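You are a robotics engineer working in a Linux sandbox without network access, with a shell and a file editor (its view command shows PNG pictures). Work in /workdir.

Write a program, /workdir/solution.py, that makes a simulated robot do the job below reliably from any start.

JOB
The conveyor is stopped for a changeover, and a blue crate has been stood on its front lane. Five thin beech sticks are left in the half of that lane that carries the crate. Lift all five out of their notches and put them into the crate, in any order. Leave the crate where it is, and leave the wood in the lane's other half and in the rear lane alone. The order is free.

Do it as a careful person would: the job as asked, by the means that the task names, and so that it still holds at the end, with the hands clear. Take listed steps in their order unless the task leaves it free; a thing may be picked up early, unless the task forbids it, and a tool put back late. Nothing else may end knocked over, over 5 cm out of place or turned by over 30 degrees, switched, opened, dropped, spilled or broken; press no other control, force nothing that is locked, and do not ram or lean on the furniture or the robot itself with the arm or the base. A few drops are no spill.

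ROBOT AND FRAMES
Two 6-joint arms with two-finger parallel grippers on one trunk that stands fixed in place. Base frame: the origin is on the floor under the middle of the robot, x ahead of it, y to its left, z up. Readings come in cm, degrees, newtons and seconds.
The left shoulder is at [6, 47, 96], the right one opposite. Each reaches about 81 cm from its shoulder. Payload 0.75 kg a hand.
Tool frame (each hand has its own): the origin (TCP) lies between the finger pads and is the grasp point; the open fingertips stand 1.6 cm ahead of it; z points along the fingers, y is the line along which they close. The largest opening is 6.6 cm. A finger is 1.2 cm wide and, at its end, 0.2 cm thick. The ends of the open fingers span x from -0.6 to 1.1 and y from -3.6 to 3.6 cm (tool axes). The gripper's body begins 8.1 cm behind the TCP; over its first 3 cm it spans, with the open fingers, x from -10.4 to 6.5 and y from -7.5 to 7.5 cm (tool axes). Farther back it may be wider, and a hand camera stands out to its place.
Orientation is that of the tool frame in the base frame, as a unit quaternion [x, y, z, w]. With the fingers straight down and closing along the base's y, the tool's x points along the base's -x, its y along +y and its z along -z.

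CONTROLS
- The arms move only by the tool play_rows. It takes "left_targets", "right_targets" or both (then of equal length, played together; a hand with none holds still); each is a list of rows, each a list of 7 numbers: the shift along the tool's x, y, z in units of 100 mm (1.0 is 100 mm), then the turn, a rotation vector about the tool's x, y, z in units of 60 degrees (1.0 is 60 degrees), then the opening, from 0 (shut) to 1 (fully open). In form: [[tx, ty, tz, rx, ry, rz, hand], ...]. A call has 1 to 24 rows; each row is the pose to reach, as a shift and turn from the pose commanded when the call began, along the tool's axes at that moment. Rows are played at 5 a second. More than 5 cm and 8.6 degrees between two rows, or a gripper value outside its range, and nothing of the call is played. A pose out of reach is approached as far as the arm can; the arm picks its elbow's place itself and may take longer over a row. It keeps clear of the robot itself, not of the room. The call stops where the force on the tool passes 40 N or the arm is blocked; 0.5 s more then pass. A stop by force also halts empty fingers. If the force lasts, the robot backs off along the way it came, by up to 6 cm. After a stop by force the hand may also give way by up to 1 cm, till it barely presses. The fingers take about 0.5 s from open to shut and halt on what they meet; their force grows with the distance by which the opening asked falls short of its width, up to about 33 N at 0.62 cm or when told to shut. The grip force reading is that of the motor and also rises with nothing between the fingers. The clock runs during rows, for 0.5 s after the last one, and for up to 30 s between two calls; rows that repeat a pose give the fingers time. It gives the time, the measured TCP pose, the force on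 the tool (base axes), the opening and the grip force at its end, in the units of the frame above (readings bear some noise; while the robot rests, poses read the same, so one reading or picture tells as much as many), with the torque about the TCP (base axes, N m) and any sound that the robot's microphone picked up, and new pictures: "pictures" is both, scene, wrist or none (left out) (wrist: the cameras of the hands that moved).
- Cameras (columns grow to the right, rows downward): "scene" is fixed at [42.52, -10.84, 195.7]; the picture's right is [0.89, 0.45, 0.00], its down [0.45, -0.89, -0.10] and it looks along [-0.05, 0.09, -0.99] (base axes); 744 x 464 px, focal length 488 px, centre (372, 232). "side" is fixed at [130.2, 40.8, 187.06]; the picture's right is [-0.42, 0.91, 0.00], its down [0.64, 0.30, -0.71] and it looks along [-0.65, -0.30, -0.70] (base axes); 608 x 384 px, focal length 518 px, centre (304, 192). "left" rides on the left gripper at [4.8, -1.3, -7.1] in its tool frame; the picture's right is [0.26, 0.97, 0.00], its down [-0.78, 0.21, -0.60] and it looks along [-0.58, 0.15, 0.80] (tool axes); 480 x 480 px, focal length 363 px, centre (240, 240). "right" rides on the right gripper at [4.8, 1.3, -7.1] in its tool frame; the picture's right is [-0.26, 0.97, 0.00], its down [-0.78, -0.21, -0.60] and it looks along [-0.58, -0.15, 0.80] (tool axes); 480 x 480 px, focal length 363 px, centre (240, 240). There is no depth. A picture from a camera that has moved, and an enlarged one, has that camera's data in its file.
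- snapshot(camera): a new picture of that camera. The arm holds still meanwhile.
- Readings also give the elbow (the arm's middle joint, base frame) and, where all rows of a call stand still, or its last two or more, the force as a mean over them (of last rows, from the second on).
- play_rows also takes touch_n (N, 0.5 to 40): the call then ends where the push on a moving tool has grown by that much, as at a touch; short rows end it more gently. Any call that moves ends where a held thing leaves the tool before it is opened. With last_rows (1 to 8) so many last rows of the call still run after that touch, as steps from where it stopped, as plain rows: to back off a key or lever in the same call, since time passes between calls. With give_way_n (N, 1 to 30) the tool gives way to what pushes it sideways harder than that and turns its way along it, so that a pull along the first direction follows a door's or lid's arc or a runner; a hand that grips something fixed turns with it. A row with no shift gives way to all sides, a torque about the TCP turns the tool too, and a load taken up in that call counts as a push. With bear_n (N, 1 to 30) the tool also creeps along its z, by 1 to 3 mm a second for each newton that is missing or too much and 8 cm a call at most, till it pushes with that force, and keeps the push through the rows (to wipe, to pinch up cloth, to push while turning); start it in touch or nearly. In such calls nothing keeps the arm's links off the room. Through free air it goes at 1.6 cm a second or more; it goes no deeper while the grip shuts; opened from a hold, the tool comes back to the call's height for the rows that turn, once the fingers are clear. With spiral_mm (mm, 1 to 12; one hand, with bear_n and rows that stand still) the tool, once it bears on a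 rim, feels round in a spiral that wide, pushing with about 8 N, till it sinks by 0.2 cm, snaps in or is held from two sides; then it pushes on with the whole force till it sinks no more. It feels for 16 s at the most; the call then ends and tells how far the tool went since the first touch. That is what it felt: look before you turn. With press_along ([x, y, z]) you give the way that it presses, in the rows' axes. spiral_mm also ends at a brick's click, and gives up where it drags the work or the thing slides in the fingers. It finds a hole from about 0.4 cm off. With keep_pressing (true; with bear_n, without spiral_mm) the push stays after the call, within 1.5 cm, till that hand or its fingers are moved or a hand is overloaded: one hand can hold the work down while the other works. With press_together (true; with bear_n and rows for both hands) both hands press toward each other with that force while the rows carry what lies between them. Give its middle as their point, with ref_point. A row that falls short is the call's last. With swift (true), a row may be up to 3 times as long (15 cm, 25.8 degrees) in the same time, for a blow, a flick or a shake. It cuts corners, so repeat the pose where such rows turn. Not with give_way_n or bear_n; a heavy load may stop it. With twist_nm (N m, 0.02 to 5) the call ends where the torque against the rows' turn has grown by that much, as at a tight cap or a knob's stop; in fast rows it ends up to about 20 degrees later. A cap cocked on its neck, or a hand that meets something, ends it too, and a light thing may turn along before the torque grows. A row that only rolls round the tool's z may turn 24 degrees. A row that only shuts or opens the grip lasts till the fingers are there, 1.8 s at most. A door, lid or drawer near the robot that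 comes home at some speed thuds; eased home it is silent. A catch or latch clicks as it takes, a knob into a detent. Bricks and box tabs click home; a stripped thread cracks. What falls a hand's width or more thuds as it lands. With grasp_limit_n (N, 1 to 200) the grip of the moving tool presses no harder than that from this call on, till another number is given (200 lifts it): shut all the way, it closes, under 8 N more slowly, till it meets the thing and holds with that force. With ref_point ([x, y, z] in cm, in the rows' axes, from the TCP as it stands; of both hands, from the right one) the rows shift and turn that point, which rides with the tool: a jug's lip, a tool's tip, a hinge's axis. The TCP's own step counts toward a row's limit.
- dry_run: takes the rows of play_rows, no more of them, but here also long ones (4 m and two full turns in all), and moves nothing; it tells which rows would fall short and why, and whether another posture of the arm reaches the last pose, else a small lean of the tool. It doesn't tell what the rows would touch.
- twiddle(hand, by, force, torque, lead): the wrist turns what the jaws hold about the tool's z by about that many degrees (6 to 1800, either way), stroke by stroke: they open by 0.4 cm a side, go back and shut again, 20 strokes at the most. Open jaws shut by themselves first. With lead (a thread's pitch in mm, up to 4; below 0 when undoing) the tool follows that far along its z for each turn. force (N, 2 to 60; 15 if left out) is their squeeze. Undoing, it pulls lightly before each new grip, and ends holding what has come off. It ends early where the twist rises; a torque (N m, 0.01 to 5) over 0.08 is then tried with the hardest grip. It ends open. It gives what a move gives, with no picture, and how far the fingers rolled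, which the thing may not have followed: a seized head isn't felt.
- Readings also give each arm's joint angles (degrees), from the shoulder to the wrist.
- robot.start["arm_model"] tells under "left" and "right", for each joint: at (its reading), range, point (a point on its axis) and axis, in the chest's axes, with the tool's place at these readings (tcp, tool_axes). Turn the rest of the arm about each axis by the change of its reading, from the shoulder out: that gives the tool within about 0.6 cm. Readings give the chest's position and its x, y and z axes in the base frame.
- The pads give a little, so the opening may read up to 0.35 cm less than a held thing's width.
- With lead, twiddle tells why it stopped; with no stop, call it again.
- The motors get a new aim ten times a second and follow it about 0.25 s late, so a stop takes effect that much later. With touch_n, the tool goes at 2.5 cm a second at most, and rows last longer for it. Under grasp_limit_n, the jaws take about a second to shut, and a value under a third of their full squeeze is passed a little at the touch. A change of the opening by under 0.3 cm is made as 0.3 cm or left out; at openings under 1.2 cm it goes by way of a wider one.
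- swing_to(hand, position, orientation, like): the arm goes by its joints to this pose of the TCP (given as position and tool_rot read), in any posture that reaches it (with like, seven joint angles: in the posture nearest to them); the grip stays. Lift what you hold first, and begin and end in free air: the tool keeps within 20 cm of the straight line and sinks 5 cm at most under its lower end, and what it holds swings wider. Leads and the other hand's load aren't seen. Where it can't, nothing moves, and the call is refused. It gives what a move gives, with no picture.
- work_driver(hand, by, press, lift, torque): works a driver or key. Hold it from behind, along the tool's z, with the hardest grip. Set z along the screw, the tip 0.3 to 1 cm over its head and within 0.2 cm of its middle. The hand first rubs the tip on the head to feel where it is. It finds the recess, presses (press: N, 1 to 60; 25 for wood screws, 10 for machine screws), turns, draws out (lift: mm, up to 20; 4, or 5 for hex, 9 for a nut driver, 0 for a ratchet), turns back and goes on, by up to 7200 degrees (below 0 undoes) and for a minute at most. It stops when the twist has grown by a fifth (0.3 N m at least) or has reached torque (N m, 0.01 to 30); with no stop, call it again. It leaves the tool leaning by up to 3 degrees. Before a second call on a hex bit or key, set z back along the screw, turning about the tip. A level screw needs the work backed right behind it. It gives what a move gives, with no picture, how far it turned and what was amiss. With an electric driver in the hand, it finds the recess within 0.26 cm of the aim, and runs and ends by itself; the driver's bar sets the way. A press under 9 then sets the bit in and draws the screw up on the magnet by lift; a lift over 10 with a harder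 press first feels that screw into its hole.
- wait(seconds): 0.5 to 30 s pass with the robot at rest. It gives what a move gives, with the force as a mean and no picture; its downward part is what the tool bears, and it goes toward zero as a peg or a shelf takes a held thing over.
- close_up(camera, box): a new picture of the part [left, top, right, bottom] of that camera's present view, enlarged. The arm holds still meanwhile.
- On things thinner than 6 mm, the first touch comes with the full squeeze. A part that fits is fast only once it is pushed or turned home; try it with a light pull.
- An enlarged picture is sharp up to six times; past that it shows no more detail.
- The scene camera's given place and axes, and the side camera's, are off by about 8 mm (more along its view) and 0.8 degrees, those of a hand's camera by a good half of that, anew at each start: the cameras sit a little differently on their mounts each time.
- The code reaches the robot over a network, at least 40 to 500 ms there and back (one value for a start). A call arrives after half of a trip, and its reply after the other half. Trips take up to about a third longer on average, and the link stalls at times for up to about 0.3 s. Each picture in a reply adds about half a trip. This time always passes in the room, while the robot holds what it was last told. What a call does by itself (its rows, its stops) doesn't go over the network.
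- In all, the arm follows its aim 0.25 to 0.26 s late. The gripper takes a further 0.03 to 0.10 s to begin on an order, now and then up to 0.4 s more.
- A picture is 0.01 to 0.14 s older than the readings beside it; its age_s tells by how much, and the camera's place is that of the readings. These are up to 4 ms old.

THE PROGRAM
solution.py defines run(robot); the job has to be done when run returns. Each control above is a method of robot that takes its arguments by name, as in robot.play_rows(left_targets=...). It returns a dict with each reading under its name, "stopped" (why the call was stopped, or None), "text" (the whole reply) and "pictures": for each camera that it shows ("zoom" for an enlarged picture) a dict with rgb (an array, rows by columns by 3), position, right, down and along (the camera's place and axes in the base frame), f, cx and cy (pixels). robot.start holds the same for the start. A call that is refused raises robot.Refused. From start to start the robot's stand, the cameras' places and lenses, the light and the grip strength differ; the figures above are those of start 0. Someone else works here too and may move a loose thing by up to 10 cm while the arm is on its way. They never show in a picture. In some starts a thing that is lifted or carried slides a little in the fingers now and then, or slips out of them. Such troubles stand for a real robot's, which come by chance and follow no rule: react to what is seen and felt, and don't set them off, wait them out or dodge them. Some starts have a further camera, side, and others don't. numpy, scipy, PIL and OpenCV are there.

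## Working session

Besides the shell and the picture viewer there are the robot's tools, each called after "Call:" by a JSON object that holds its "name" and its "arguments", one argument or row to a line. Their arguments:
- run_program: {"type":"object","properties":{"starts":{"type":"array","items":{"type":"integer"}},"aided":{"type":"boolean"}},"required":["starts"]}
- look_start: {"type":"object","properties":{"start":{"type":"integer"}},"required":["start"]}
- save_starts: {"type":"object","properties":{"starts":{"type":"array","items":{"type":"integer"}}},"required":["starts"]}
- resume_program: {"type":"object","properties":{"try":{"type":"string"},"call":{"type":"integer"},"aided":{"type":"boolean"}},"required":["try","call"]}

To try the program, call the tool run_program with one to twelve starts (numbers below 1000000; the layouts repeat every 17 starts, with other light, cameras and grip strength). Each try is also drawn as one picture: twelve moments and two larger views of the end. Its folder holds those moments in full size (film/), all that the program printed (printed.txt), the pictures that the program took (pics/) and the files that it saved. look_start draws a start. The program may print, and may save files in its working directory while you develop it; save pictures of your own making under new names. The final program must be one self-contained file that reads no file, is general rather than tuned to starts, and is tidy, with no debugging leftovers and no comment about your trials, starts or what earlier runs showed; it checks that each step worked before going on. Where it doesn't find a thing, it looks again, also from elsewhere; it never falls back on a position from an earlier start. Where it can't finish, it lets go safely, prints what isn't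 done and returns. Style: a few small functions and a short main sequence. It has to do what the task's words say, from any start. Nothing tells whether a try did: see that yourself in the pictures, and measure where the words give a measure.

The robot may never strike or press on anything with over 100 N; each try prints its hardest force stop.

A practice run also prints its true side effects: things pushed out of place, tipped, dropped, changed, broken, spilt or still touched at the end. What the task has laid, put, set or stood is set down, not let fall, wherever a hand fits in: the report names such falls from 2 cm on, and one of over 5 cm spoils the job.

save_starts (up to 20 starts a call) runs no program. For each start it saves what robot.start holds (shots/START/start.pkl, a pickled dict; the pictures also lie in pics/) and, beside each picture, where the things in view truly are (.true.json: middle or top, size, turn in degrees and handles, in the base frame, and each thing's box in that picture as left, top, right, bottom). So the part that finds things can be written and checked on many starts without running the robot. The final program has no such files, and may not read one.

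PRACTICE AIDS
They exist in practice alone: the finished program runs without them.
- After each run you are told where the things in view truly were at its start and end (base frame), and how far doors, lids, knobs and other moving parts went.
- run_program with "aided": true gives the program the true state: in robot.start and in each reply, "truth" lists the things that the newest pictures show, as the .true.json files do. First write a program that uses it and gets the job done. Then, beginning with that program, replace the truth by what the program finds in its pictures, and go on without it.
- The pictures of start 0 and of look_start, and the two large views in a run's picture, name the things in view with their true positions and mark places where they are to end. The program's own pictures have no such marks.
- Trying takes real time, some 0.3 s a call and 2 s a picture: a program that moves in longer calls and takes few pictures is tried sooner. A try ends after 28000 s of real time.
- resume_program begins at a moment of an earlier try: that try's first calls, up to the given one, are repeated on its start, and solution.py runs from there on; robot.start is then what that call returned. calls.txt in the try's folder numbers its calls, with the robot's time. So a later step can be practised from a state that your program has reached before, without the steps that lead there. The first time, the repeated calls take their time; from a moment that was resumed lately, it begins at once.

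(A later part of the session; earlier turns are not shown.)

```bash
cd /workdir && cat solution.py | sed -n 1,420p
```

```text
"""Lift five beech sticks off the conveyor's front lane and lay them in the blue crate.

A fixed camera finds the crate and the sticks, a hand camera guides each grasp, and the crate's
floor is found by touch. Lengths are in cm and angles in degrees, in the robot's base frame.
"""
from dataclasses import dataclass, replace

import cv2
import numpy as np
from scipy import ndimage, optimize
from scipy.spatial.transform import Rotation

STICKS = 5
STICK_HALF = np.array([14.0, 1.6, 0.95])    # along, across the wide face, across the narrow face
BEVEL = 0.12                                # radius of a stick's long edges
NOTCH = 1.3                                 # a stick's middle in its notch, below the top of the lane
HALF_LANE = 50.0                            # wood farther than this from the crate is left alone

CRATE_OUTER = np.array([20.0, 15.0])        # half sizes
CRATE_INNER = np.array([18.1, 13.1])
CRATE_HEIGHT = 17.0
CRATE_FLOOR = 1.2                           # inner floor above the crate's foot
STRIP = 0.25                                # the floor is mapped in lengthwise strips of this width
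STRIPS = np.arange(-13.0, 13.1, STRIP)

SHOULDER = {"left": np.array([6.0, 47.0, 96.0]), "right": np.array([6.0, -47.0, 96.0])}
OUTWARD = {"left": 1, "right": -1}
FOREARM, WRIST_TO_TCP, FULL_OPENING = 30.0, 20.0, 6.6
HOLD = np.array([0.0, 0.0, -0.7])           # a held stick's middle, in the tool frame
CARRY = 13.0                                # a stick is carried this high above the crate's rim
PITCHES = (12, 18, 24)                      # how far the fingers may point forward, to gain reach
UP = np.array([0.0, 0.0, 1.0])


class Trouble(Exception):
    """The job cannot go on."""


# ---------------------------------------------------------------- geometry

def turn(axis, degrees):
    """Rotation matrices about a base axis, for one angle or an array of them."""
    vector = np.multiply.outer(degrees, np.eye(3)["xyz".index(axis)])
    return Rotation.from_rotvec(vector, degrees=True).as_matrix()


def hand_axes(lean=0.0, pitch=0.0, frame=np.eye(3)):
    """Tool axes with the fingers down: the wrist leans toward +y, the fingers pitch toward +x."""
    return frame @ turn("x", -np.asarray(lean, float)) @ turn("y", -pitch) @ np.diag([-1.0, 1.0, -1.0])


def box_distance(points, half):
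    """Signed distance to a box that is centred on the origin."""
    beyond = np.abs(points) - half
    return np.linalg.norm(np.maximum(beyond, 0), axis=-1) + np.minimum(beyond.max(axis=-1), 0)


def unit(vectors):
    return vectors / np.linalg.norm(vectors, axis=-1, keepdims=True)


def ramp(values, low, high):
    return np.clip((values - low) / (high - low), 0, 1)


@dataclass
class Stick:
    centre: np.ndarray
    yaw: float
    slope: float = 0.0      # the far end lies lower by this angle
    spin: float = 45.0      # the wide face's angle from the level, about the long axis

    @property
    def frame(self):
        return turn("z", self.yaw) @ turn("y", self.slope)

    def distance(self, points):
        return box_distance((points - self.centre) @ self.frame @ turn("x", self.spin), STICK_HALF)


@dataclass
class Crate:
    foot: np.ndarray        # middle of the underside
    yaw: float

    @property
    def frame(self):
        return turn("z", self.yaw)

    @property
    def rim(self):
        return self.foot[2] + CRATE_HEIGHT

    def local(self, points):
        return (points - self.foot) @ self.frame

    def world(self, points):
        return np.asarray(points) @ self.frame.T + self.foot

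    def beside(self, point):
        """How far a point lies outside the crate's outline."""
        return box_distance(self.local(point)[:2], CRATE_OUTER)

    def kept_off(self, point, room):
        """The point, moved sideways as far as it takes to leave some room to the crate."""
        x, y, z = self.local(point)
        return self.world([x, np.sign(y) * max(abs(y), CRATE_OUTER[1] + room), z])

    def distance(self, points):
        """Signed distance to the crate, taken as a solid block."""
        return box_distance(self.local(points) - CRATE_HEIGHT / 2 * UP, [*CRATE_OUTER, CRATE_HEIGHT / 2])

    def wall_distance(self, points):
        local = self.local(points)
        ring = np.maximum(box_distance(local[..., :2], CRATE_OUTER), -box_distance(local[..., :2], CRATE_INNER))
        above = local[..., 2] - CRATE_HEIGHT
        return np.where(above > 0, np.hypot(np.maximum(ring, 0), above), ring)


# ---------------------------------------------------------------- seeing

class View:
    """A new picture with its camera, whose place is corrected by `shift`."""

    def __init__(self, robot, camera, shift=0.0):
        picture = robot.snapshot(camera=camera)["pictures"][camera]
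        self.rgb = np.asarray(picture["rgb"], np.float32)
        self.position = np.asarray(picture["position"], float) + shift
        self.axes = np.array([picture[name] for name in ("right", "down", "along")], float)
        self.f = float(picture["f"])
        self.middle = np.array([picture["cx"], picture["cy"]], float) - 0.5

    def project(self, points):
        local = (points - self.position) @ self.axes.T
        return self.middle + self.f * local[..., :2] / np.maximum(local[..., 2:], 0.5)

    def on_level(self, pixels, height):
        rays = np.insert((pixels - self.middle) / self.f, 2, 1.0, axis=-1) @ self.axes
        return self.position + rays * (height - self.position[2]) / rays[..., 2:]

    def shows(self, pixels):
        return np.all(np.abs(pixels - self.middle) < self.middle - 5, axis=-1)

    def softened(self, tolerance, point):
        """The picture, blurred to suit a tolerance in cm at a point, and that tolerance in pixels."""
        reach = max(tolerance * self.f / np.linalg.norm(point - self.position), 1.2)
        return cv2.GaussianBlur(self.rgb, (0, 0), reach / 2.2), reach


def sample(image, pixels):
    """The image's values at an array of pixel positions."""
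    grid = pixels.reshape(-1, pixels.shape[-2], 2).astype(np.float32)
    return cv2.remap(image, grid, None, cv2.INTER_LINEAR).reshape(pixels.shape[:-1] + image.shape[2:])


def blueness(view):
    red, green, blue = np.moveaxis(cv2.GaussianBlur(view.rgb, (0, 0), 0.6), -1, 0)
    return ramp((blue - red) / (blue + 15), 0.15, 0.35) * ramp((blue - green) / (blue + 15), 0.05, 0.17)


def woodness(colours):
    red, green, blue = np.moveaxis(colours, -1, 0)
    return ramp((red - blue) / (red + 15), 0.0, 0.12) * ramp((red - green) / (red + 15), -0.25, -0.15)


def crate_score(view, blue, crate, reach):
    """How well the crate's outline runs between blue and not blue, from 0 to 1."""
    corners = np.array([[x, y, z] for x in (-1, 1) for y in (-1, 1) for z in (0, 1)]) * [*CRATE_OUTER, CRATE_HEIGHT]
    hull = cv2.convexHull(view.project(crate.world(corners)).astype(np.float32))[:, 0]
    edges = np.roll(hull, -1, axis=0) - hull
    lengths = np.linalg.norm(edges, axis=1)
    outward = edges[:, ::-1] * [1, -1] / lengths[:, None]
    points = hull[:, None] + np.linspace(0.06, 0.94, 40)[:, None] * edges[:, None]
    contrast = sum(sample(blue, points - step * outward[:, None]) - sample(blue, points + step * outward[:, None])
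                   for step in (0.4 * reach, reach))
    return np.average(contrast.mean(axis=1), weights=lengths) / 2


def fit_crate(view, guesses, free_height):
    """The crate's pose that fits the picture best, from the best of some guesses; None if none fits."""
    blue = blueness(view)

    def crate_at(pose):
        return Crate(np.array([pose[0], pose[1], pose[3] if free_height else guesses[0].foot[2]]), pose[2])

    start = max(guesses, key=lambda crate: crate_score(view, blue, crate, 8))
    pose = np.array([*start.foot[:2], start.yaw, start.foot[2]][:4 if free_height else 3])
    for reach in (10, 4, 1.5):
        blurred = cv2.GaussianBlur(blue, (0, 0), reach / 2.5)
        simplex = pose + np.vstack([np.zeros(len(pose)), np.diag([1, 1, 2, 3][:len(pose)]) * reach / 6])
        pose = optimize.minimize(lambda trial: -crate_score(view, blurred, crate_at(trial), reach), pose,
                                 method="Nelder-Mead", options=dict(initial_simplex=simplex, xatol=0.02)).x
    return crate_at(pose) if crate_score(view, blue, crate_at(pose), 4) > 0.35 else None


def find_crate(view):
    """The crate's pose from the largest blue patch; its known size gives its height."""
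    mask = cv2.morphologyEx((blueness(view) > 0.6).astype(np.uint8), cv2.MORPH_OPEN, np.ones((3, 3)))
    labels, count = ndimage.label(mask)
    if count == 0:
        return None
    patch = np.argwhere(labels == 1 + np.argmax(np.bincount(labels.ravel())[1:]))[:, ::-1].astype(float)
    guesses = []
    for rim in np.arange(60.0, 120.0, 3.0):
        middle, size, yaw = cv2.minAreaRect(view.on_level(patch, rim)[:, :2].astype(np.float32))
        yaw = (yaw + 90 * (size[0] < size[1]) + 90) % 180 - 90
        guesses += [Crate(np.array([middle[0] + dx, middle[1] + dy, rim - CRATE_HEIGHT]), yaw)
                    for dx in (-1.5, 0, 1.5) for dy in (-3, -1.5, 0, 1.5, 3)]
    return fit_crate(view, guesses, free_height=True)


def fit_crate_near(view, crate):
    """Find the crate near a given pose and at its height, though an arm may hide a part of it."""
    shifts = np.arange(-12.0, 12.1, 2.0)
    guesses = [Crate(crate.foot + [dx, dy, 0], crate.yaw + yaw)
               for dx in shifts for dy in shifts for yaw in (-20, -10, 0, 10, 20) if np.hypot(dx, dy) <= 12]
    return fit_crate(view, guesses, free_height=False)


def wood_in_crate(view, crate):
    """Which strips of the crate's floor have wood on them."""
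    warm = ramp((view.rgb[..., 0] - view.rgb[..., 2]) / (view.rgb[..., 2] + 15), -0.2, 0.0)
    floor = np.stack(np.meshgrid(np.arange(-17.5, 17.6, STRIP), STRIPS, [CRATE_FLOOR]), axis=-1)[:, :, 0]
    seen = np.min([sample(warm, view.project(crate.world(floor + lift * UP))) for lift in (0.3, 1.7)], axis=0)
    long_runs = ndimage.binary_opening(seen > 0.5, np.ones((3, int(6 / STRIP))))
    return long_runs.mean(axis=1) > 0.3


def stick_lines(view, poses):
    """How the camera sees sticks at poses (x, y, z, yaw, slope, spin).

    Gives the way along each, the way across it, and the middles of its left, nearest and right long edges.
    """
    axes = turn("z", poses[:, 3]) @ turn("y", poses[:, 4]) @ turn("x", poses[:, 5])
    centres, along = poses[:, :3], axes[..., 0]
    across = unit(np.cross(view.position - centres, along))
    toward = np.cross(along, across)
    corners = np.array([[0, 1, 1], [0, 1, -1], [0, -1, -1], [0, -1, 1]]) * (STICK_HALF - BEVEL) @ axes.swapaxes(1, 2)
    depths = np.einsum("nki,ni->nk", (view.position - centres)[:, None] - corners, toward)
    bearings = np.einsum("nki,ni->nk", corners, across) / depths
    chosen = np.stack([bearings.argmin(axis=1), depths.argmin(axis=1), bearings.argmax(axis=1)], axis=1)
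    rounding = BEVEL * np.stack([-across, toward, across], axis=1)
    return along, across, centres[:, None] + np.take_along_axis(corners, chosen[..., None], axis=1) + rounding


def stick_score(view, image, reach, poses, in_view, stations=24):
    """How well the image shows a stick at each pose, if at least the part `in_view` of it should show."""
    along, across, lines = stick_lines(view, poses)

    def contrast(points, outward, shade, least=in_view, alone=0.0):
        """The colour step out of wood at rows of points; `shade` weighs brightness, `alone` shuns wood beyond."""
        pixels = view.project(points)
        way = reach * unit(view.project(points + 0.1 * outward) - pixels)
        inner, outer, shown = sample(image, pixels - way), sample(image, pixels + way), view.shows(pixels)
        red, green, blue = np.moveaxis(inner - outer, -1, 0)
        step = np.sqrt((red - blue) ** 2 + 2 * (red - green) ** 2 + (shade * green) ** 2) / (inner[..., 0] + 30)
        edge = woodness(inner) * (1 - alone * woodness(outer)) * step / (step + 0.12)
        return np.mean(edge * shown, axis=-1) / np.maximum(shown.mean(axis=-1), least)

    def long_edge(line, parts, shade=0.5, least=in_view):
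        points = lines[:, line, None] + parts[:, None] * STICK_HALF[0] * along[:, None]
        return contrast(points, across[:, None] * (1 if line else -1), shade, least)

    def outline(parts, least):
        return np.sqrt(long_edge(0, parts, least=least) * long_edge(2, parts, least=least))

    length, beyond = np.linspace(-0.96, 0.96, stations), np.linspace(1.05, 1.45, stations // 4)
    top = np.array([[0.7, 0.3, 0], [0.3, 0.7, 0], [0, 0.7, 0.3], [0, 0.3, 0.7]]) @ lines
    ends = sum(contrast(top + STICK_HALF[0] * way, way, 0.2, alone=0.7) for way in (along[:, None], -along[:, None]))
    overrun = outline(beyond, 1) + outline(-beyond, 1)
    ridge_apart = ramp(np.abs(np.einsum("nki,ni->nk", np.diff(lines, axis=1), across)).min(axis=1), 0.2, 0.5)
    return outline(length, in_view) * (1 + 0.25 * ends - 0.3 * overrun + 0.3 * ridge_apart * long_edge(1, length, 2.0))


def fit_stick(view, guess, spread, in_view=1.0):
    """Refine a stick's pose within about `spread` (x, y, z, yaw, slope, spin); also gives its score."""
    random = np.random.default_rng(0)
    prior = np.array([*guess.centre, guess.yaw, guess.slope, guess.spin])
    offset, scatter = np.zeros(6), np.eye(6)
    for tolerance in (0.6, 0.3, 0.12):
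        image, reach = view.softened(tolerance, guess.centre)
        for _ in range(6):
            trials = random.multivariate_normal(offset, scatter, 400)
            scores = stick_score(view, image, reach, prior + trials * spread, in_view)
            best = trials[np.argsort(0.006 * (trials ** 2).sum(axis=1) - scores)[:30]]
            scatter = 0.3 * scatter + 0.7 * (best - offset).T @ (best - offset) / len(best)
            offset = best.mean(axis=0)
    pose = prior + offset * spread
    return Stick(pose[:3], *pose[3:]), scores.max()


def find_sticks(view, middle, extent):
    """The sticks whose middles lie within `extent` (x, y, z) of `middle`."""
    image, reach = view.softened(0.6, middle)
    steps = [np.arange(-half, half + 0.1, step) for half, step in zip(extent, (3.0, 0.5, 2.5))]
    centres = middle + np.stack(np.meshgrid(*steps), axis=-1).reshape(-1, 3)
    grids = [np.hstack([centres, np.tile([yaw, 0, 45], (len(centres), 1))]) for yaw in range(-44, 45, 4)]
    poses, scores = np.vstack(grids), np.hstack([stick_score(view, image, reach, grid, 1, 12) for grid in grids])
    pixels = view.project(poses[:, :3])
    sticks = []
    for _ in range(6):
        if scores.max() < 0.4:
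            break
        pose = poses[np.argmax(scores)]
        guess = Stick(pose[:3], pose[3])
        stick, score = fit_stick(view, guess, [2, 0.5, 1.5, 2, 2.5, 15])
        for taken in (guess, stick):
            scores[taken.distance(view.on_level(pixels, taken.centre[2])) < 2.0] = 0
        pixel = view.project(stick.centre)
        if score > 0.5 and all(other.distance(view.on_level(pixel, other.centre[2])) > 0.5 for other in sticks):
            sticks.append(stick)
    return sticks


def likeliest(view, guesses, handicaps, spread, in_view=1.0):
    """The best of the fits from several guesses, each marked down by its handicap; also gives its score."""
    fits = [fit_stick(view, guess, spread, in_view) for guess in guesses]
    return fits[np.argmax([score - handicap for (_, score), handicap in zip(fits, handicaps)])]


def settle(view, stick):
    """Fit a stick anew: once out of its notch, it may lie on any face, or with one end up."""
    ways = [(slope, spin) for slope in (0, -16, 16) for spin in (45, 0, 90, 135)]
    pixel = view.project(stick.centre)
    guesses = [Stick(view.on_level(pixel, stick.centre[2] + abs(slope) / 4), stick.yaw, slope, spin)
               for slope, spin in ways]
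    handicaps = [0.05 * (slope != 0) + 0.02 * (spin != 45) for slope, spin in ways]
    return likeliest(view, guesses, handicaps, [2, 0.5, 1.5, 2, 3, 12])[0]
# ---------------------------------------------------------------- planning

BODY = np.array([[x, side * y, z] for side in (-1, 1) for x, y, z in (
    (3.5, 7.5, -8.1), (-3.5, 7.5, -8.1), (3.5, 7.5, -11.1), (-3.5, 7.5, -11.1), (6.5, 3.0, -6.0),
    (6.5, 3.0, -11.1), (-10.4, 3.5, -8.1), (-10.4, 3.5, -13.0), (4.0, 4.0, -14.5), (-4.0, 4.0, -14.5))])


def hand_points(tcp, axes, opening):
    """Points on the gripper's body, then on the fingers' outer faces, for any array of poses."""
    fingers = [[0, side * (opening / 2 + 0.2 + 0.35 * (1.6 - z)), z]
               for side in (-1, 1) for z in (1.6, 0.6, -0.4, -1.4, -2.6, -4.0, -6.0)]
    return tcp[..., None, :] + np.vstack([BODY, fingers]) @ axes.swapaxes(-1, -2)


def wrist_and_elbow(side, tcp, axes):
    """Where these joints are for any array of poses, with the elbow up."""
    wrist = tcp - WRIST_TO_TCP * axes[..., 2]
    chord = wrist - SHOULDER[side]
    length = np.linalg.norm(chord, axis=-1, keepdims=True)
    rise = unit(UP - chord * chord[..., 2:] / length ** 2)
    return wrist, SHOULDER[side] + chord / 2 + rise * np.sqrt(np.maximum(FOREARM ** 2 - length ** 2 / 4, 0))


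def clearance(side, tcp, axes, opening, distance):
    """The least room between the hand or forearm and an obstacle, which is given by its distance function."""
    wrist, elbow = wrist_and_elbow(side, tcp, axes)
    forearm = wrist[..., None, :] + np.linspace(0, 0.8, 9)[:, None] * (elbow - wrist)[..., None, :]
    return np.minimum(distance(hand_points(tcp, axes, opening)).min(axis=-1), distance(forearm).min(axis=-1) - 2.8)


def shortfall(gap, wanted):
    return np.maximum(wanted - gap, 0) ** 2


def reach_cost(side, tcp, axes):
    """A cost for a stretched arm, and for a wrist so straight that the forearm would have to roll over."""
    wrist, elbow = wrist_and_elbow(side, tcp, axes)
    slack = 2 * FOREARM - np.linalg.norm(wrist - SHOULDER[side], axis=-1)
    sideways = unit(np.cross(UP, wrist - SHOULDER[side]))
    down, aside = (np.sum(axes[..., 2] * way, axis=-1) for way in (np.cross(sideways, unit(wrist - elbow)), sideways))
    bend = np.degrees(np.hypot(np.maximum(down, 0), aside))
    return 0.1 * shortfall(slack, 4.0) + 100 * shortfall(slack, 0.7) + 0.2 * shortfall(bend, 14)


def grasp_pose(stick, lean, pitch, back=0.0):
    """The pose that has the stick's middle between the pads, or one `back` cm short of it."""
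    axes = hand_axes(lean, pitch, stick.frame)
    return stick.centre + (0.2 - back) * axes[..., 2], axes


def plan_grasp(side, stick, others, pitch, crate, missed):
    """The lean and the opening that meet the stick's faces best while the hand stays clear.

    Leans like those that have just `missed` it are less welcome.
    """
    leans, openings = np.arange(-45.0, 46.0, 2.5), (FULL_OPENING, 5.6, 4.8)
    tcp, axes = grasp_pose(stick, leans, pitch)
    off_wide_faces = np.abs((leans + stick.spin) % 180 - 90)
    misfit = np.minimum((off_wide_faces / 25) ** 2, 0.3 + ((90 - off_wide_faces) / 15) ** 2)
    way_in = [grasp_pose(stick, leans, pitch, back) for back in (0, 4, 9)]
    strain = np.max([reach_cost(side, *pose) for pose in way_in], axis=0)
    repeat = sum(1 - ramp(np.abs(leans - lean), 5, 15) for lean in missed)
    costs = []
    for opening in openings:
        gap = np.min([clearance(side, *pose, opening, crate.distance) for pose in way_in], axis=0)
        hand = hand_points(tcp, axes, opening)
        costs.append(np.minimum(misfit, 3.5) + (leans / 27) ** 2 + strain + repeat
                     + 1.5 * (FULL_OPENING - opening) + shortfall(gap, 3.5) + 10 * shortfall(gap, 1.5)
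                     + shortfall(hand[:, :len(BODY), 2].min(axis=-1) - crate.foot[2], 1.0)
                     + sum(2 * shortfall(other.distance(hand).min(axis=-1), 0.3) for other in others))
    which_opening, which_lean = np.unravel_index(np.argmin(costs), np.shape(costs))
    return leans[which_lean], openings[which_opening]


def wood_gap(offsets, wood):
    """Signed distance across the crate from the wood that lies in it."""
    if not wood.any():
        return np.full(np.shape(offsets), 20.0)
    distance = (ndimage.distance_transform_edt(~wood) - ndimage.distance_transform_edt(wood)) * STRIP
    return np.interp(offsets, STRIPS, distance)


def cheapest_way(levels):
    """One cell of each cost map, from the last map to the first, at the least cost of cells and sidesteps."""
    step_cost = 0.02 * np.hypot(*np.mgrid[-4:5, -4:5]) ** 2
    totals = levels[:1]
    for level in levels[1:]:
        totals.append(level + ndimage.grey_erosion(totals[-1], structure=-step_cost, mode="nearest"))
    shape = totals[-1].shape
    cells = [np.unravel_index(np.argmin(totals[-1]), shape)]
    for total in totals[-2::-1]:
        steps = np.abs(np.indices(shape) - np.reshape(cells[-1], (2, 1, 1)))
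```

```bash
cd /workdir && cat solution.py | sed -n 420,800p
```

```text
        steps = np.abs(np.indices(shape) - np.reshape(cells[-1], (2, 1, 1)))
        onward = np.where(steps.max(axis=0) <= 4, total + 0.02 * (steps ** 2).sum(axis=0), np.inf)
        cells.append(np.unravel_index(np.argmin(onward), shape))
    return cells, totals[-1].min()


@dataclass
class Descent:
    path: list          # poses from over the crate to where the way goes straight down
    floor: tuple        # the pose in which the stick meets the floor
    rest: tuple         # where it is slid to from there, to leave room for the next
    cost: float


def plan_descent(side, crate, wood, laid, pitch):
    """Choose a free strip of the floor and the hand's lean at each level, for reach and for room."""
    offsets, leans = np.arange(-10.0, 10.1, 0.5), np.arange(-50.0, 51.0, 2.5)
    heights = CRATE_FLOOR + np.array([2.4, 5.5, 9.5, 13.5, 17.5, 21.5, 26.0])
    axes = np.broadcast_to(hand_axes(leans, pitch, crate.frame), (len(offsets), len(leans), 3, 3))
    tcps = [crate.world([[-1.4, y, height] for y in offsets])[:, None] - axes @ HOLD for height in heights]
    gaps = [clearance(side, tcp, axes, 2.5, crate.wall_distance) for tcp in tcps]
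    strain = [reach_cost(side, tcp, axes) + shortfall(gap, 3.3) + 10 * shortfall(gap, 2.0)
              for tcp, gap in zip(tcps, gaps)]

    hand = crate.local(hand_points(tcps[0], axes, 2.2)) - CRATE_FLOOR * UP
    strain[0] += (leans / 30) ** 2 + shortfall(-np.abs(leans) / 2.5, -9)
    strain[0] += 3 * shortfall(hand[..., :len(BODY), 2].min(axis=-1), 1.5)
    beside_wood = np.maximum(wood_gap(hand[..., 1], wood), hand[..., 2] - 2 * STICK_HALF[1]).min(axis=-1)
    crowding = 5 * shortfall(beside_wood, 0.9) + 5 * shortfall(wood_gap(offsets, wood), 2.5)[:, None]
    away = -OUTWARD[side] * offsets[:, None]
    cells, cost = cheapest_way([sum(strain[:3]) + crowding - 0.1 * away] + strain[3:])

    landing = away[cells[-1][0], 0]
    wood_ahead = STRIP * np.count_nonzero(wood & (-OUTWARD[side] * STRIPS > landing))
    farthest = CRATE_INNER[1] - 3.6 - min(wood_ahead, 3.3 * laid) if laid < STICKS - 1 else landing
    resting = np.where((away >= landing) & (away <= max(farthest, landing)), strain[0] - 0.8 * away, np.inf)
    rest = np.unravel_index(np.argmin(resting), resting.shape)
    return Descent([(tcp[cell], axes[cell]) for tcp, cell in zip(tcps[::-1], cells)],
                   (tcps[0][cells[-1]], axes[cells[-1]]), (tcps[0][rest], axes[rest]), cost + resting[rest])


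# ---------------------------------------------------------------- moving

class Arm:
    """One arm. It keeps track of the commanded pose, from which the rows are reckoned."""

    def __init__(self, robot, side):
        self.robot, self.side = robot, side
        self.reply = robot.start
        self.opening = FULL_OPENING
        self.aim = self.pose
        self.missed = []        # the leans of the grasps that failed since the last good one

    @property
    def pose(self):
        return (np.array(self.reply[f"{self.side}_position"], float),
                Rotation.from_quat(self.reply[f"{self.side}_tool_rot"]).as_matrix())

    @property
    def height(self):
        return self.pose[0][2]

    @property
    def width(self):
        return self.reply[f"{self.side}_gripper_width"]

    @property
    def holding(self):
        return self.opening == 0 and self.width > 0.8

    def look(self):
        return View(self.robot, self.side)

    def play(self, poses):
        """Play up to 24 poses as rows; False if the call was stopped or fell well short."""
        position, axes = self.aim
        rows = [[*((to - position) @ axes / 10), *Rotation.from_matrix(axes.T @ turned).as_rotvec(degrees=True) / 60,
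                 self.opening / FULL_OPENING] for to, turned in poses]
        self.reply = self.robot.play_rows(**{f"{self.side}_targets": np.array(rows).tolist()})
        stopped, short = self.reply["stopped"], "out of reach" in self.reply["text"]
        self.aim = self.pose if stopped or short else poses[-1]
        return not stopped and np.linalg.norm(self.aim[0] - poses[-1][0]) < 3

    def line(self, pose, step):
        """Go straight to a pose at `step` cm a row; False if stopped on the way."""
        position, axes = self.aim
        way, swing = pose[0] - position, Rotation.from_matrix(axes.T @ pose[1]).as_rotvec(degrees=True)
        count = int(np.ceil(max(np.linalg.norm(way) / step, np.linalg.norm(swing) / min(6, 4 * step), 1)))
        rows = [(position + way * part, axes @ Rotation.from_rotvec(swing * part, degrees=True).as_matrix())
                for part in np.arange(1, count + 1) / count]
        return all(self.play(rows[first:first + 24]) for first in range(0, count, 24))

    def move(self, *poses, step=3.0):
        """Go through the poses; False if the way is blocked or a held stick is lost.

        The joints' friction can pass for a force, so one stop is not yet taken for a block.
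        """
        loaded = self.holding
        for pose in poses:
            arrived = any(self.line(pose, step) or self.holding != loaded for _ in range(3))
            if not arrived or self.holding != loaded:
                return False
        return True

    def shift(self, offset, step):
        return self.move((self.aim[0] + offset, self.aim[1]), step=step)

    def corrected(self, pose):
        """The command that brings the tool to a pose, if it keeps trailing its command as it does now."""
        (aim, aim_axes), (position, axes) = self.aim, self.pose
        return pose[0] + aim - position, aim_axes @ axes.T @ pose[1]

    def creep(self, pose):
        """Go slowly and exactly to a pose; a touch within about a centimetre of it counts as being there."""
        command = self.corrected(pose)
        return any(self.line(command, 1.0) or np.linalg.norm(self.pose[0] - pose[0]) < 1.2 for _ in range(3))

    def land(self, height):
        """Step straight down till the tool stays behind its command, as it does when it bears on something.

        Well above the expected `height` it takes a firmer push. False if nothing bears the stick near there.
        """
        least_lag = np.inf
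        for _ in range(25):
            self.line((self.aim[0] - 0.6 * UP, self.aim[1]), 0.3)
            if not self.holding or self.height < height - 4:
                break
            lag = self.height - self.aim[0][2]
            least_lag = min(least_lag, lag)
            if lag - least_lag > (1.0 if self.height < height + 1.5 else 2.0):
                return self.shift((lag - least_lag) * UP, 0.5) and self.height < height + 6
            if self.reply["stopped"] and "held thing" not in self.reply["stopped"]:
                return self.height < height + 6
        return False

    def grip(self, opening):
        self.opening = opening
        self.play([self.aim] * 2)

    def let_go(self):
        """Open just enough to free the stick and draw the fingers back from it."""
        self.grip(min(max(self.width + 1.2, 3.9), FULL_OPENING))
        self.shift(-5 * self.aim[1][:, 2], 1.5)

    def rise_to(self, height):
        """Go straight up; if the arm can't as it stands, it sets the hand upright on the way."""
        above = np.array([*self.aim[0][:2], height])
        return self.aim[0][2] >= height or self.move((above, self.aim[1])) or self.move((above, hand_axes()))

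    def park(self):
        """Stand back beside the shoulder with the hand open, out of the fixed cameras' way."""
        self.opening = FULL_OPENING
        self.move((SHOULDER[self.side] * [1, 0.8, 1] + [16, 0, 12], hand_axes()), step=4.0)


# ---------------------------------------------------------------- the job

class Scene:
    """The crate, the wood in it and the sticks beside it, as the overhead camera shows them."""

    def __init__(self, robot):
        self.robot, self.view = robot, None
        self.crate = self.home = None                   # where the crate is, and where it was first seen
        self.lane = 0.0                                 # how far the sticks' middles lie ahead of the crate's
        self.laid = 0                                   # how many sticks have been set down in the crate
        self.wood = np.zeros(len(STRIPS), bool)         # the strips of its floor that are taken
        self.shift, self.errors = np.zeros(3), []       # the correction of the camera's place, and its samples

    def guesses(self):
        """Where the crate may be: where it was, or else where either fixed camera shows a blue box."""
        yield from [self.crate] * 2
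        for camera in [name for name in ("scene", "side") if name in self.robot.start["pictures"]] * 2:
            yield find_crate(View(self.robot, camera, self.shift))

    def follow(self):
        """Find the crate in a new picture from overhead; True if it has not moved."""
        for guess in filter(None, self.guesses()):
            self.view = View(self.robot, "scene", self.shift)
            crate = fit_crate_near(self.view, guess)
            if crate:
                before, self.crate, self.home = self.crate or crate, crate, self.home or crate
                return np.linalg.norm(crate.foot - before.foot) < 1.5 and abs(crate.yaw - before.yaw) < 4
        raise Trouble("the crate is not to be seen")

    def wanted(self, view, sticks):
        """Those in the crate's half of the front lane, and not seen through its top, in the order to take them.

        One that lies askew may rest on others and comes first. The rest go from left to right,
        which frees the side toward which the hand leans.
        """
        sticks = [stick for stick in sticks if self.crate.beside(stick.centre) > -3
                  and self.crate.beside(view.on_level(view.project(stick.centre), self.crate.rim)) > 0
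                  and np.all(np.abs(self.home.local(stick.centre)[:2]) < [CRATE_OUTER[0], HALF_LANE])]
        return sorted(sticks, key=lambda stick: (abs(stick.yaw - self.home.yaw) < 7, -stick.centre[1]))

    def places(self, side):
        """The middles of the sticks on one side of the crate, taken to lie at the height of the notches."""
        middle = self.home.world([0, OUTWARD[side] * 29, -NOTCH])
        return [self.view.on_level(self.view.project(stick.centre), middle[2])
                for stick in self.wanted(self.view, find_sticks(self.view, middle, (15, 21, 0)))]

    def lookouts(self, side):
        """Places whose surroundings cover one side of the crate."""
        return [self.home.world([self.lane, OUTWARD[side] * y, -NOTCH]) for y in (23, 33, 43)]

    def calibrate(self, place, stick):
        """Correct the camera by a stick that it showed at `place` and a hand camera then found from close by."""
        error = stick.centre - place
        if abs(stick.spin - 45) < 15 and abs(stick.slope) < 8:
            self.errors.append(self.shift + error * (np.abs(error) < (4.5 if self.errors else 8)))
            change = np.median(self.errors, axis=0) - self.shift
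            self.crate, self.home = (Crate(crate.foot + change, crate.yaw) for crate in (self.crate, self.home))
            self.shift, self.lane = self.shift + change, self.home.local(stick.centre)[0]

    def crate_under(self, arm):
        """The crate as it stands to the held stick, which may have slid in the fingers."""
        tcp, axes = arm.pose
        held = Stick(tcp + axes @ HOLD, self.crate.yaw, 0, 90 * (arm.width < 2.5) + np.degrees(np.arcsin(axes[1, 2])))
        seen, score = fit_stick(self.view, held, [1, 0.8, 0.4, 2.5, 1.5, 6])
        limit = np.array([2.5, 1.0, 0.0])
        offset = np.clip(held.centre - seen.centre, -limit, limit) * ramp(score, 0.25, 0.45)
        return Crate(self.crate.foot + offset, self.crate.yaw)


def spot(arm, scene, places):
    """Look down on each place in turn; gives the sticks around the first one found, in the order to take them."""
    for place in places:
        for _ in range(3):
            place = scene.crate.kept_off(place, 7)
            arm.move((np.array([place[0] - 12, place[1], scene.crate.rim + 6]), hand_axes(0, -8, scene.home.frame)))
            view = arm.look()
            sticks = scene.wanted(view, find_sticks(view, place, (15, 14, 2.5)))
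            if not sticks:
                break
            sticks[0] = settle(view, sticks[0])
            if np.linalg.norm((scene.crate.kept_off(sticks[0].centre, 7) - place)[:2]) < 5:
                return sticks
            place = np.array([*sticks[0].centre[:2], place[2]])
    return []


def approach(arm, stick, lean, pitch, rim):
    """Close in on the stick, fitting it anew from each stop; gives it as last seen, or None if it is gone."""
    tcp, axes = grasp_pose(stick, lean, pitch, 9)
    if not arm.move((np.array([*tcp[:2], rim + 2]), axes), (tcp, axes), step=2.0):
        return None
    for back, least_score in ((4.5, 0.45), (0, 0.25)):
        guesses = [replace(stick, centre=stick.centre + aside * stick.frame[:, 1]) for aside in (0, -1.5, 1.5)]
        seen, score = likeliest(arm.look(), guesses, (0, 0.04, 0.04), [0.7, 0.8, 0.8, 2, 2, 6], in_view=0.3)
        stick = seen if score > 0.45 else stick
        if score < least_score or not arm.creep(grasp_pose(stick, lean, pitch, back)):
            return None
    return stick


def pick(arm, scene, sticks, pitch):
    """Grip the first of the sticks; gives it as it lay, or None, with the fingers open and clear."""
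    lean, opening = plan_grasp(arm.side, sticks[0], sticks[1:], pitch, scene.crate, arm.missed)
    arm.grip(opening)
    stick = approach(arm, sticks[0], lean, pitch, scene.crate.rim)
    if stick:
        arm.grip(0)
        if arm.holding and arm.width < 4:
            arm.missed.clear()
            return stick
        arm.grip(opening)
    arm.missed.append(lean)
    arm.shift(-5 * arm.aim[1][:, 2], 1.5)
    return None


def line_up(arm, scene, pitch):
    """Bring the held stick over the crate and plan its way down; None if it is lost or the crate keeps moving."""
    for _ in range(3):
        tcp, axes = plan_descent(arm.side, scene.crate, scene.wood, scene.laid, pitch).path[0]
        if not (arm.move((tcp + 2 * UP, axes)) and arm.shift(-4 * UP, 1.0)):
            return None
        if scene.follow():
            return plan_descent(arm.side, scene.crate_under(arm), scene.wood, scene.laid, pitch)
    return None


def descend(arm, scene, descent):
    """Follow the way into the crate; False if the hand is held up or the crate is moved meanwhile."""
    *upper, last = [arm.corrected(pose) for pose in descent.path[1:]]
    return (arm.move(*upper, step=1.5) and scene.follow() and arm.move(last, step=1.5)
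            and np.linalg.norm(arm.pose[0] - descent.path[-1][0]) < 2.5)


def set_down(arm, descent):
    """Lower the stick to the crate's floor and slide it aside; True once it is borne there.

    If it comes to stand on other wood, it feels for the floor on either side.
    """
    level = descent.floor[0][2]
    borne = arm.shift(-2 * UP, 1.0) and arm.land(level)
    if borne and np.linalg.norm(descent.rest[0] - descent.floor[0]) > 0.8:
        lift = (arm.height - level + 1.2) * UP
        arm.move(*[(tcp + lift, axes) for tcp, axes in (descent.floor, descent.rest)], step=0.7)
        borne = arm.land(level)
    for sidestep in OUTWARD[arm.side] * np.array([[0, 2, 0], [0, -4, 0]]):
        if borne and arm.height > level + 3:
            borne = arm.shift(2.5 * UP, 1.0) and arm.shift(sidestep, 1.0) and arm.land(level)
    return borne and arm.height < level + 5


def lay(arm, scene, pitch):
    """Carry the gripped stick into the crate, let go of it once it is borne there, and count it."""
    tcp, axes = arm.aim
    lifted = arm.move((scene.crate.kept_off(tcp + 5 * UP, 6), axes), step=1.0)
    if not (lifted and arm.rise_to(scene.crate.rim + CARRY)):
        return
    for _ in range(3):
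        descent = line_up(arm, scene, pitch) if arm.holding else None
        if descent:
            if descend(arm, scene, descent) and set_down(arm, descent):
                arm.let_go()
                scene.laid += 1
            arm.move(*[pose for pose in descent.path[::-1] if pose[0][2] > arm.height])


def put_back(arm, pose, rim):
    """Set the held stick down where it was taken or, if the hand can't get there, where it is."""
    tcp, axes = pose
    over = np.array([*tcp[:2], rim + CARRY])
    if arm.rise_to(over[2]) and arm.move((over, axes), (tcp + 8 * UP, axes), step=2.0):
        arm.creep((tcp + 5 * UP, axes))
    arm.land(tcp[2] + 1)
    arm.let_go()


def fetch(arm, scene):
    """Try to take one stick from this arm's side to the crate; False if that side has none."""
    scene.follow()
    scene.wood = wood_in_crate(scene.view, scene.crate)
    places = scene.places(arm.side)
    sticks = spot(arm, scene, places + (scene.lookouts(arm.side) if scene.laid < STICKS else []))
    if not sticks:
        return False
    scene.follow()
    pitch = min(PITCHES, key=lambda p: plan_descent(arm.side, scene.crate, scene.wood, scene.laid, p).cost + p / 12)
    stick = pick(arm, scene, sticks, pitch)
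    if stick:
        origin = arm.pose
        if places:
            scene.calibrate(places[0], stick)
        try:
            lay(arm, scene, pitch)
        finally:
            if arm.holding:
                put_back(arm, origin, scene.crate.rim)
    return True


def clear_side(arm, scene):
    """Fetch the sticks on this arm's side of the crate till none is left; a lost one is looked for again."""
    for _ in range(STICKS + 2):
        try:
            if not fetch(arm, scene):
                return
        finally:
            if not arm.rise_to(scene.crate.rim + 8):
                raise Trouble(f"the {arm.side} hand can't be lifted clear")
            arm.park()


def run(robot):
    arms, scene = [Arm(robot, side) for side in SHOULDER], Scene(robot)
    try:
        for arm in arms:
            arm.park()
        scene.follow()
        for arm in arms * 2:
            clear_side(arm, scene)
    except (Trouble, robot.Refused) as trouble:
        print(f"Stopped: {trouble}.")
    print("All five sticks are in the crate." if scene.laid >= STICKS else
          f"Not done: only {scene.laid} of the five sticks are known to be in the crate.")
```

```bash
cd /workdir && ls runs/028_start1008 runs/028_start1008/film && cut -c1-170 runs/028_start1008/calls.txt | awk '{print}' | head -280 | cut -c1-110
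```

```text
runs/028_start1008:
calls.txt
film
film.png
pics
printed.txt
solution.py

runs/028_start1008/film:
00_0s.png
01_25s.png
02_50s.png
03_82s.png
04_112s.png
05_154s.png
06_199s.png
07_254s.png
08_311s.png
09_339s.png
10_368s.png
11_373s.png
1 1.9 s play_rows
2 4.3 s play_rows
3 4.4 s snapshot
4 4.8 s snapshot
5 5.2 s snapshot
6 9.3 s play_rows
7 9.3 s snapshot
8 14.2 s snapshot
9 15.8 s play_rows
10 17.6 s play_rows
11 19.4 s play_rows
12 19.5 s snapshot
13 22.1 s play_rows
14 22.2 s snapshot
15 24.7 s play_rows
16 25.9 s play_rows
17 27.5 s play_rows
18 29.9 s play_rows
19 33.4 s play_rows
20 34.9 s play_rows
21 35.0 s snapshot
22 36.7 s play_rows
23 37.9 s play_rows
24 39.1 s play_rows
25 39.2 s snapshot
26 40.6 s play_rows
27 41.6 s play_rows
28 42.6 s play_rows
29 43.6 s play_rows
30 44.6 s play_rows
31 45.6 s play_rows
32 46.6 s play_rows
33 47.6 s play_rows
34 48.6 s play_rows
35 49.6 s play_rows
36 50.9 s play_rows
37 51.9 s play_rows
38 52.9 s play_rows
39 54.1 s play_rows
40 55.1 s play_rows
41 56.3 s play_rows
42 57.3 s play_rows
43 58.3 s play_rows
44 59.3 s play_rows
45 60.3 s play_rows
46 61.5 s play_rows
47 63.0 s play_rows
48 64.4 s play_rows
49 65.4 s play_rows
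50 66.4 s play_rows
51 67.4 s play_rows
52 68.4 s play_rows
53 69.4 s play_rows
54 72.4 s play_rows
55 72.5 s snapshot
56 76.1 s play_rows
57 76.2 s snapshot
58 81.5 s snapshot
59 83.1 s play_rows
60 85.1 s play_rows
61 87.1 s play_rows
62 87.2 s snapshot
63 89.5 s play_rows
64 89.6 s snapshot
65 91.9 s play_rows
66 93.3 s play_rows
67 94.9 s play_rows
68 97.3 s play_rows
69 100.2 s play_rows
70 101.6 s play_rows
71 101.7 s snapshot
72 103.2 s play_rows
73 104.4 s play_rows
74 105.6 s play_rows
75 105.7 s snapshot
76 107.1 s play_rows
77 108.1 s play_rows
78 109.1 s play_rows
79 110.1 s play_rows
80 111.2 s play_rows
81 112.2 s play_rows
82 113.2 s play_rows
83 114.2 s play_rows
84 115.2 s play_rows
85 116.2 s play_rows
86 117.2 s play_rows
87 118.2 s play_rows
88 119.2 s play_rows
89 120.4 s play_rows
90 121.6 s play_rows
91 123.4 s play_rows
92 124.4 s play_rows
93 125.4 s play_rows
94 126.4 s play_rows
95 127.5 s play_rows
96 128.7 s play_rows
97 129.9 s play_rows
98 131.3 s play_rows
99 132.5 s play_rows
100 133.5 s play_rows
101 134.5 s play_rows
102 135.5 s play_rows
103 136.5 s play_rows
104 139.3 s play_rows
105 139.4 s snapshot
106 142.7 s play_rows
107 142.8 s snapshot
108 145.9 s snapshot
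109 147.4 s play_rows
110 149.2 s play_rows
111 151.3 s play_rows
112 151.4 s snapshot
113 154.0 s play_rows
114 154.1 s snapshot
115 156.3 s play_rows
116 157.7 s play_rows
117 159.3 s play_rows
118 161.3 s play_rows
119 163.2 s play_rows
120 165.6 s play_rows
121 165.7 s snapshot
122 168.9 s play_rows
123 169.0 s snapshot
124 173.9 s snapshot
125 175.8 s play_rows
126 178.0 s play_rows
127 180.0 s play_rows
128 180.1 s snapshot
129 182.6 s play_rows
130 182.7 s snapshot
131 185.2 s play_rows
132 187.0 s play_rows
133 188.6 s play_rows
134 191.0 s play_rows
135 193.4 s play_rows
136 194.8 s play_rows
137 194.9 s snapshot
138 196.5 s play_rows
139 197.7 s play_rows
140 198.9 s play_rows
141 199.1 s snapshot
142 200.6 s play_rows
143 201.6 s play_rows
144 202.6 s play_rows
145 203.6 s play_rows
146 204.6 s play_rows
147 205.6 s play_rows
148 206.6 s play_rows
149 207.6 s play_rows
150 208.6 s play_rows
151 209.6 s play_rows
152 210.6 s play_rows
153 211.6 s play_rows
154 212.8 s play_rows
155 214.0 s play_rows
156 215.4 s play_rows
157 216.4 s play_rows
158 217.4 s play_rows
159 218.4 s play_rows
160 219.4 s play_rows
161 220.6 s play_rows
162 221.8 s play_rows
163 223.2 s play_rows
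164 224.1 s play_rows
165 225.1 s play_rows
166 226.1 s play_rows
167 227.1 s play_rows
168 228.1 s play_rows
169 230.9 s play_rows
170 231.0 s snapshot
171 234.2 s play_rows
172 234.3 s snapshot
173 237.2 s play_rows
174 237.3 s snapshot
175 239.9 s play_rows
176 240.0 s snapshot
177 242.0 s play_rows
178 243.8 s play_rows
179 243.9 s snapshot
180 248.1 s play_rows
181 248.2 s snapshot
182 254.0 s snapshot
183 255.7 s play_rows
184 257.4 s play_rows
185 259.5 s play_rows
186 259.6 s snapshot
187 261.9 s play_rows
188 262.0 s snapshot
189 264.3 s play_rows
190 265.7 s play_rows
191 267.5 s play_rows
192 269.9 s play_rows
193 273.0 s play_rows
194 274.4 s play_rows
195 274.5 s snapshot
196 276.2 s play_rows
197 277.4 s play_rows
198 278.6 s play_rows
199 278.7 s snapshot
200 280.2 s play_rows
201 281.2 s play_rows
202 282.2 s play_rows
203 283.2 s play_rows
204 284.2 s play_rows
205 285.2 s play_rows
206 286.2 s play_rows
207 287.2 s play_rows
208 288.2 s play_rows
209 289.2 s play_rows
210 290.2 s play_rows
211 291.2 s play_rows
212 292.4 s play_rows
213 293.4 s play_rows
214 295.1 s play_rows
215 296.1 s play_rows
216 297.2 s play_rows
217 298.2 s play_rows
218 299.3 s play_rows
219 300.5 s play_rows
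220 301.7 s play_rows
221 303.2 s play_rows
222 304.2 s play_rows
223 305.2 s play_rows
224 306.2 s play_rows
225 307.2 s play_rows
226 308.2 s play_rows
227 311.2 s play_rows
228 311.3 s snapshot
229 314.8 s play_rows
230 314.9 s snapshot
231 318.1 s snapshot
232 319.8 s play_rows
233 321.6 s play_rows
234 323.6 s play_rows
235 323.7 s snapshot
236 326.6 s play_rows
237 326.7 s snapshot
238 328.9 s play_rows
239 330.1 s play_rows
240 331.7 s play_rows
241 334.1 s play_rows
242 337.4 s play_rows
243 338.8 s play_rows
244 338.9 s snapshot
245 340.5 s play_rows
246 341.9 s play_rows
247 343.2 s play_rows
248 343.3 s snapshot
249 344.8 s play_rows
250 345.8 s play_rows
251 346.8 s play_rows
252 347.8 s play_rows
253 348.8 s play_rows
254 349.8 s play_rows
255 350.8 s play_rows
256 351.8 s play_rows
257 352.8 s play_rows
258 354.0 s play_rows
259 355.0 s play_rows
260 356.0 s play_rows
261 357.2 s play_rows
262 358.4 s play_rows
263 359.9 s play_rows
264 360.9 s play_rows
265 361.9 s play_rows
266 362.9 s play_rows
267 363.9 s play_rows
268 364.9 s play_rows
269 367.9 s play_rows
270 368.0 s snapshot
271 370.0 s play_rows
272 370.1 s snapshot
273 371.3 s play_rows
274 371.4 s snapshot
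275 373.0 s play_rows
```

View /workdir/runs/028_start1008/film.png

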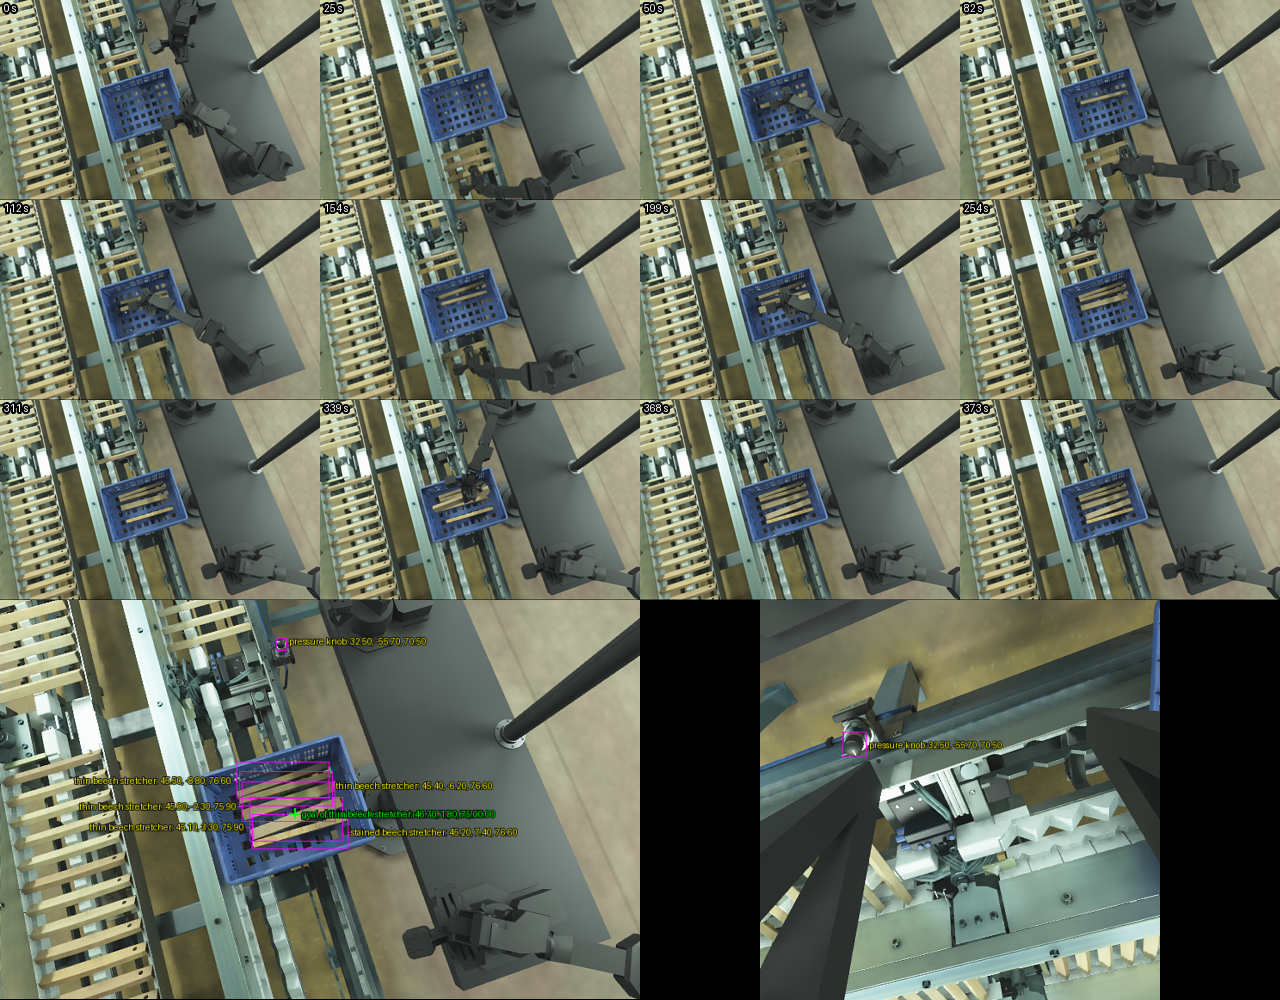

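```bash
cd /workdir && ls runs/028_start1008/pics | grep png | tr '\n' ' '; cmp solution.py runs/028_start1008/solution.py && echo same
```

```text
000_left.png 000_right.png 000_scene.png 000_side.png 003_scene.png 004_scene.png 005_scene.png 007_left.png 008_scene.png 013_left.png 015_left.png 025_scene.png 029_scene.png 065_scene.png 067_left.png 068_scene.png 073_left.png 075_left.png 084_scene.png 088_scene.png 122_scene.png 124_left.png 125_scene.png 129_left.png 132_left.png 140_scene.png 142_left.png 143_scene.png 147_left.png 149_left.png 157_scene.png 161_scene.png 192_scene.png 194_left.png 196_left.png 198_left.png 202_scene.png 204_right.png 205_scene.png 209_right.png 211_right.png 219_scene.png 223_scene.png 254_scene.png 256_right.png 257_scene.png 261_right.png 263_right.png 271_scene.png 275_scene.png 298_scene.png 300_scene.png 302_scene.png same
```

```bash
cd /workdir && python3 -c "
from PIL import Image
d='runs/028_start1008/pics/'
n=['124_left','132_left','142_left','125_scene','140_scene','157_scene']
W=Image.new('RGB',(1440,780))
for i,k in enumerate(n):
    im=Image.open(d+k+'.png').convert('RGB')
    if i<3: W.paste(im,(480*i,0))
    else: W.paste(im.resize((480,300)),(480*(i-3),480))
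W.save('/tmp/slip1008.png')
"
```

```text
(no output)
```

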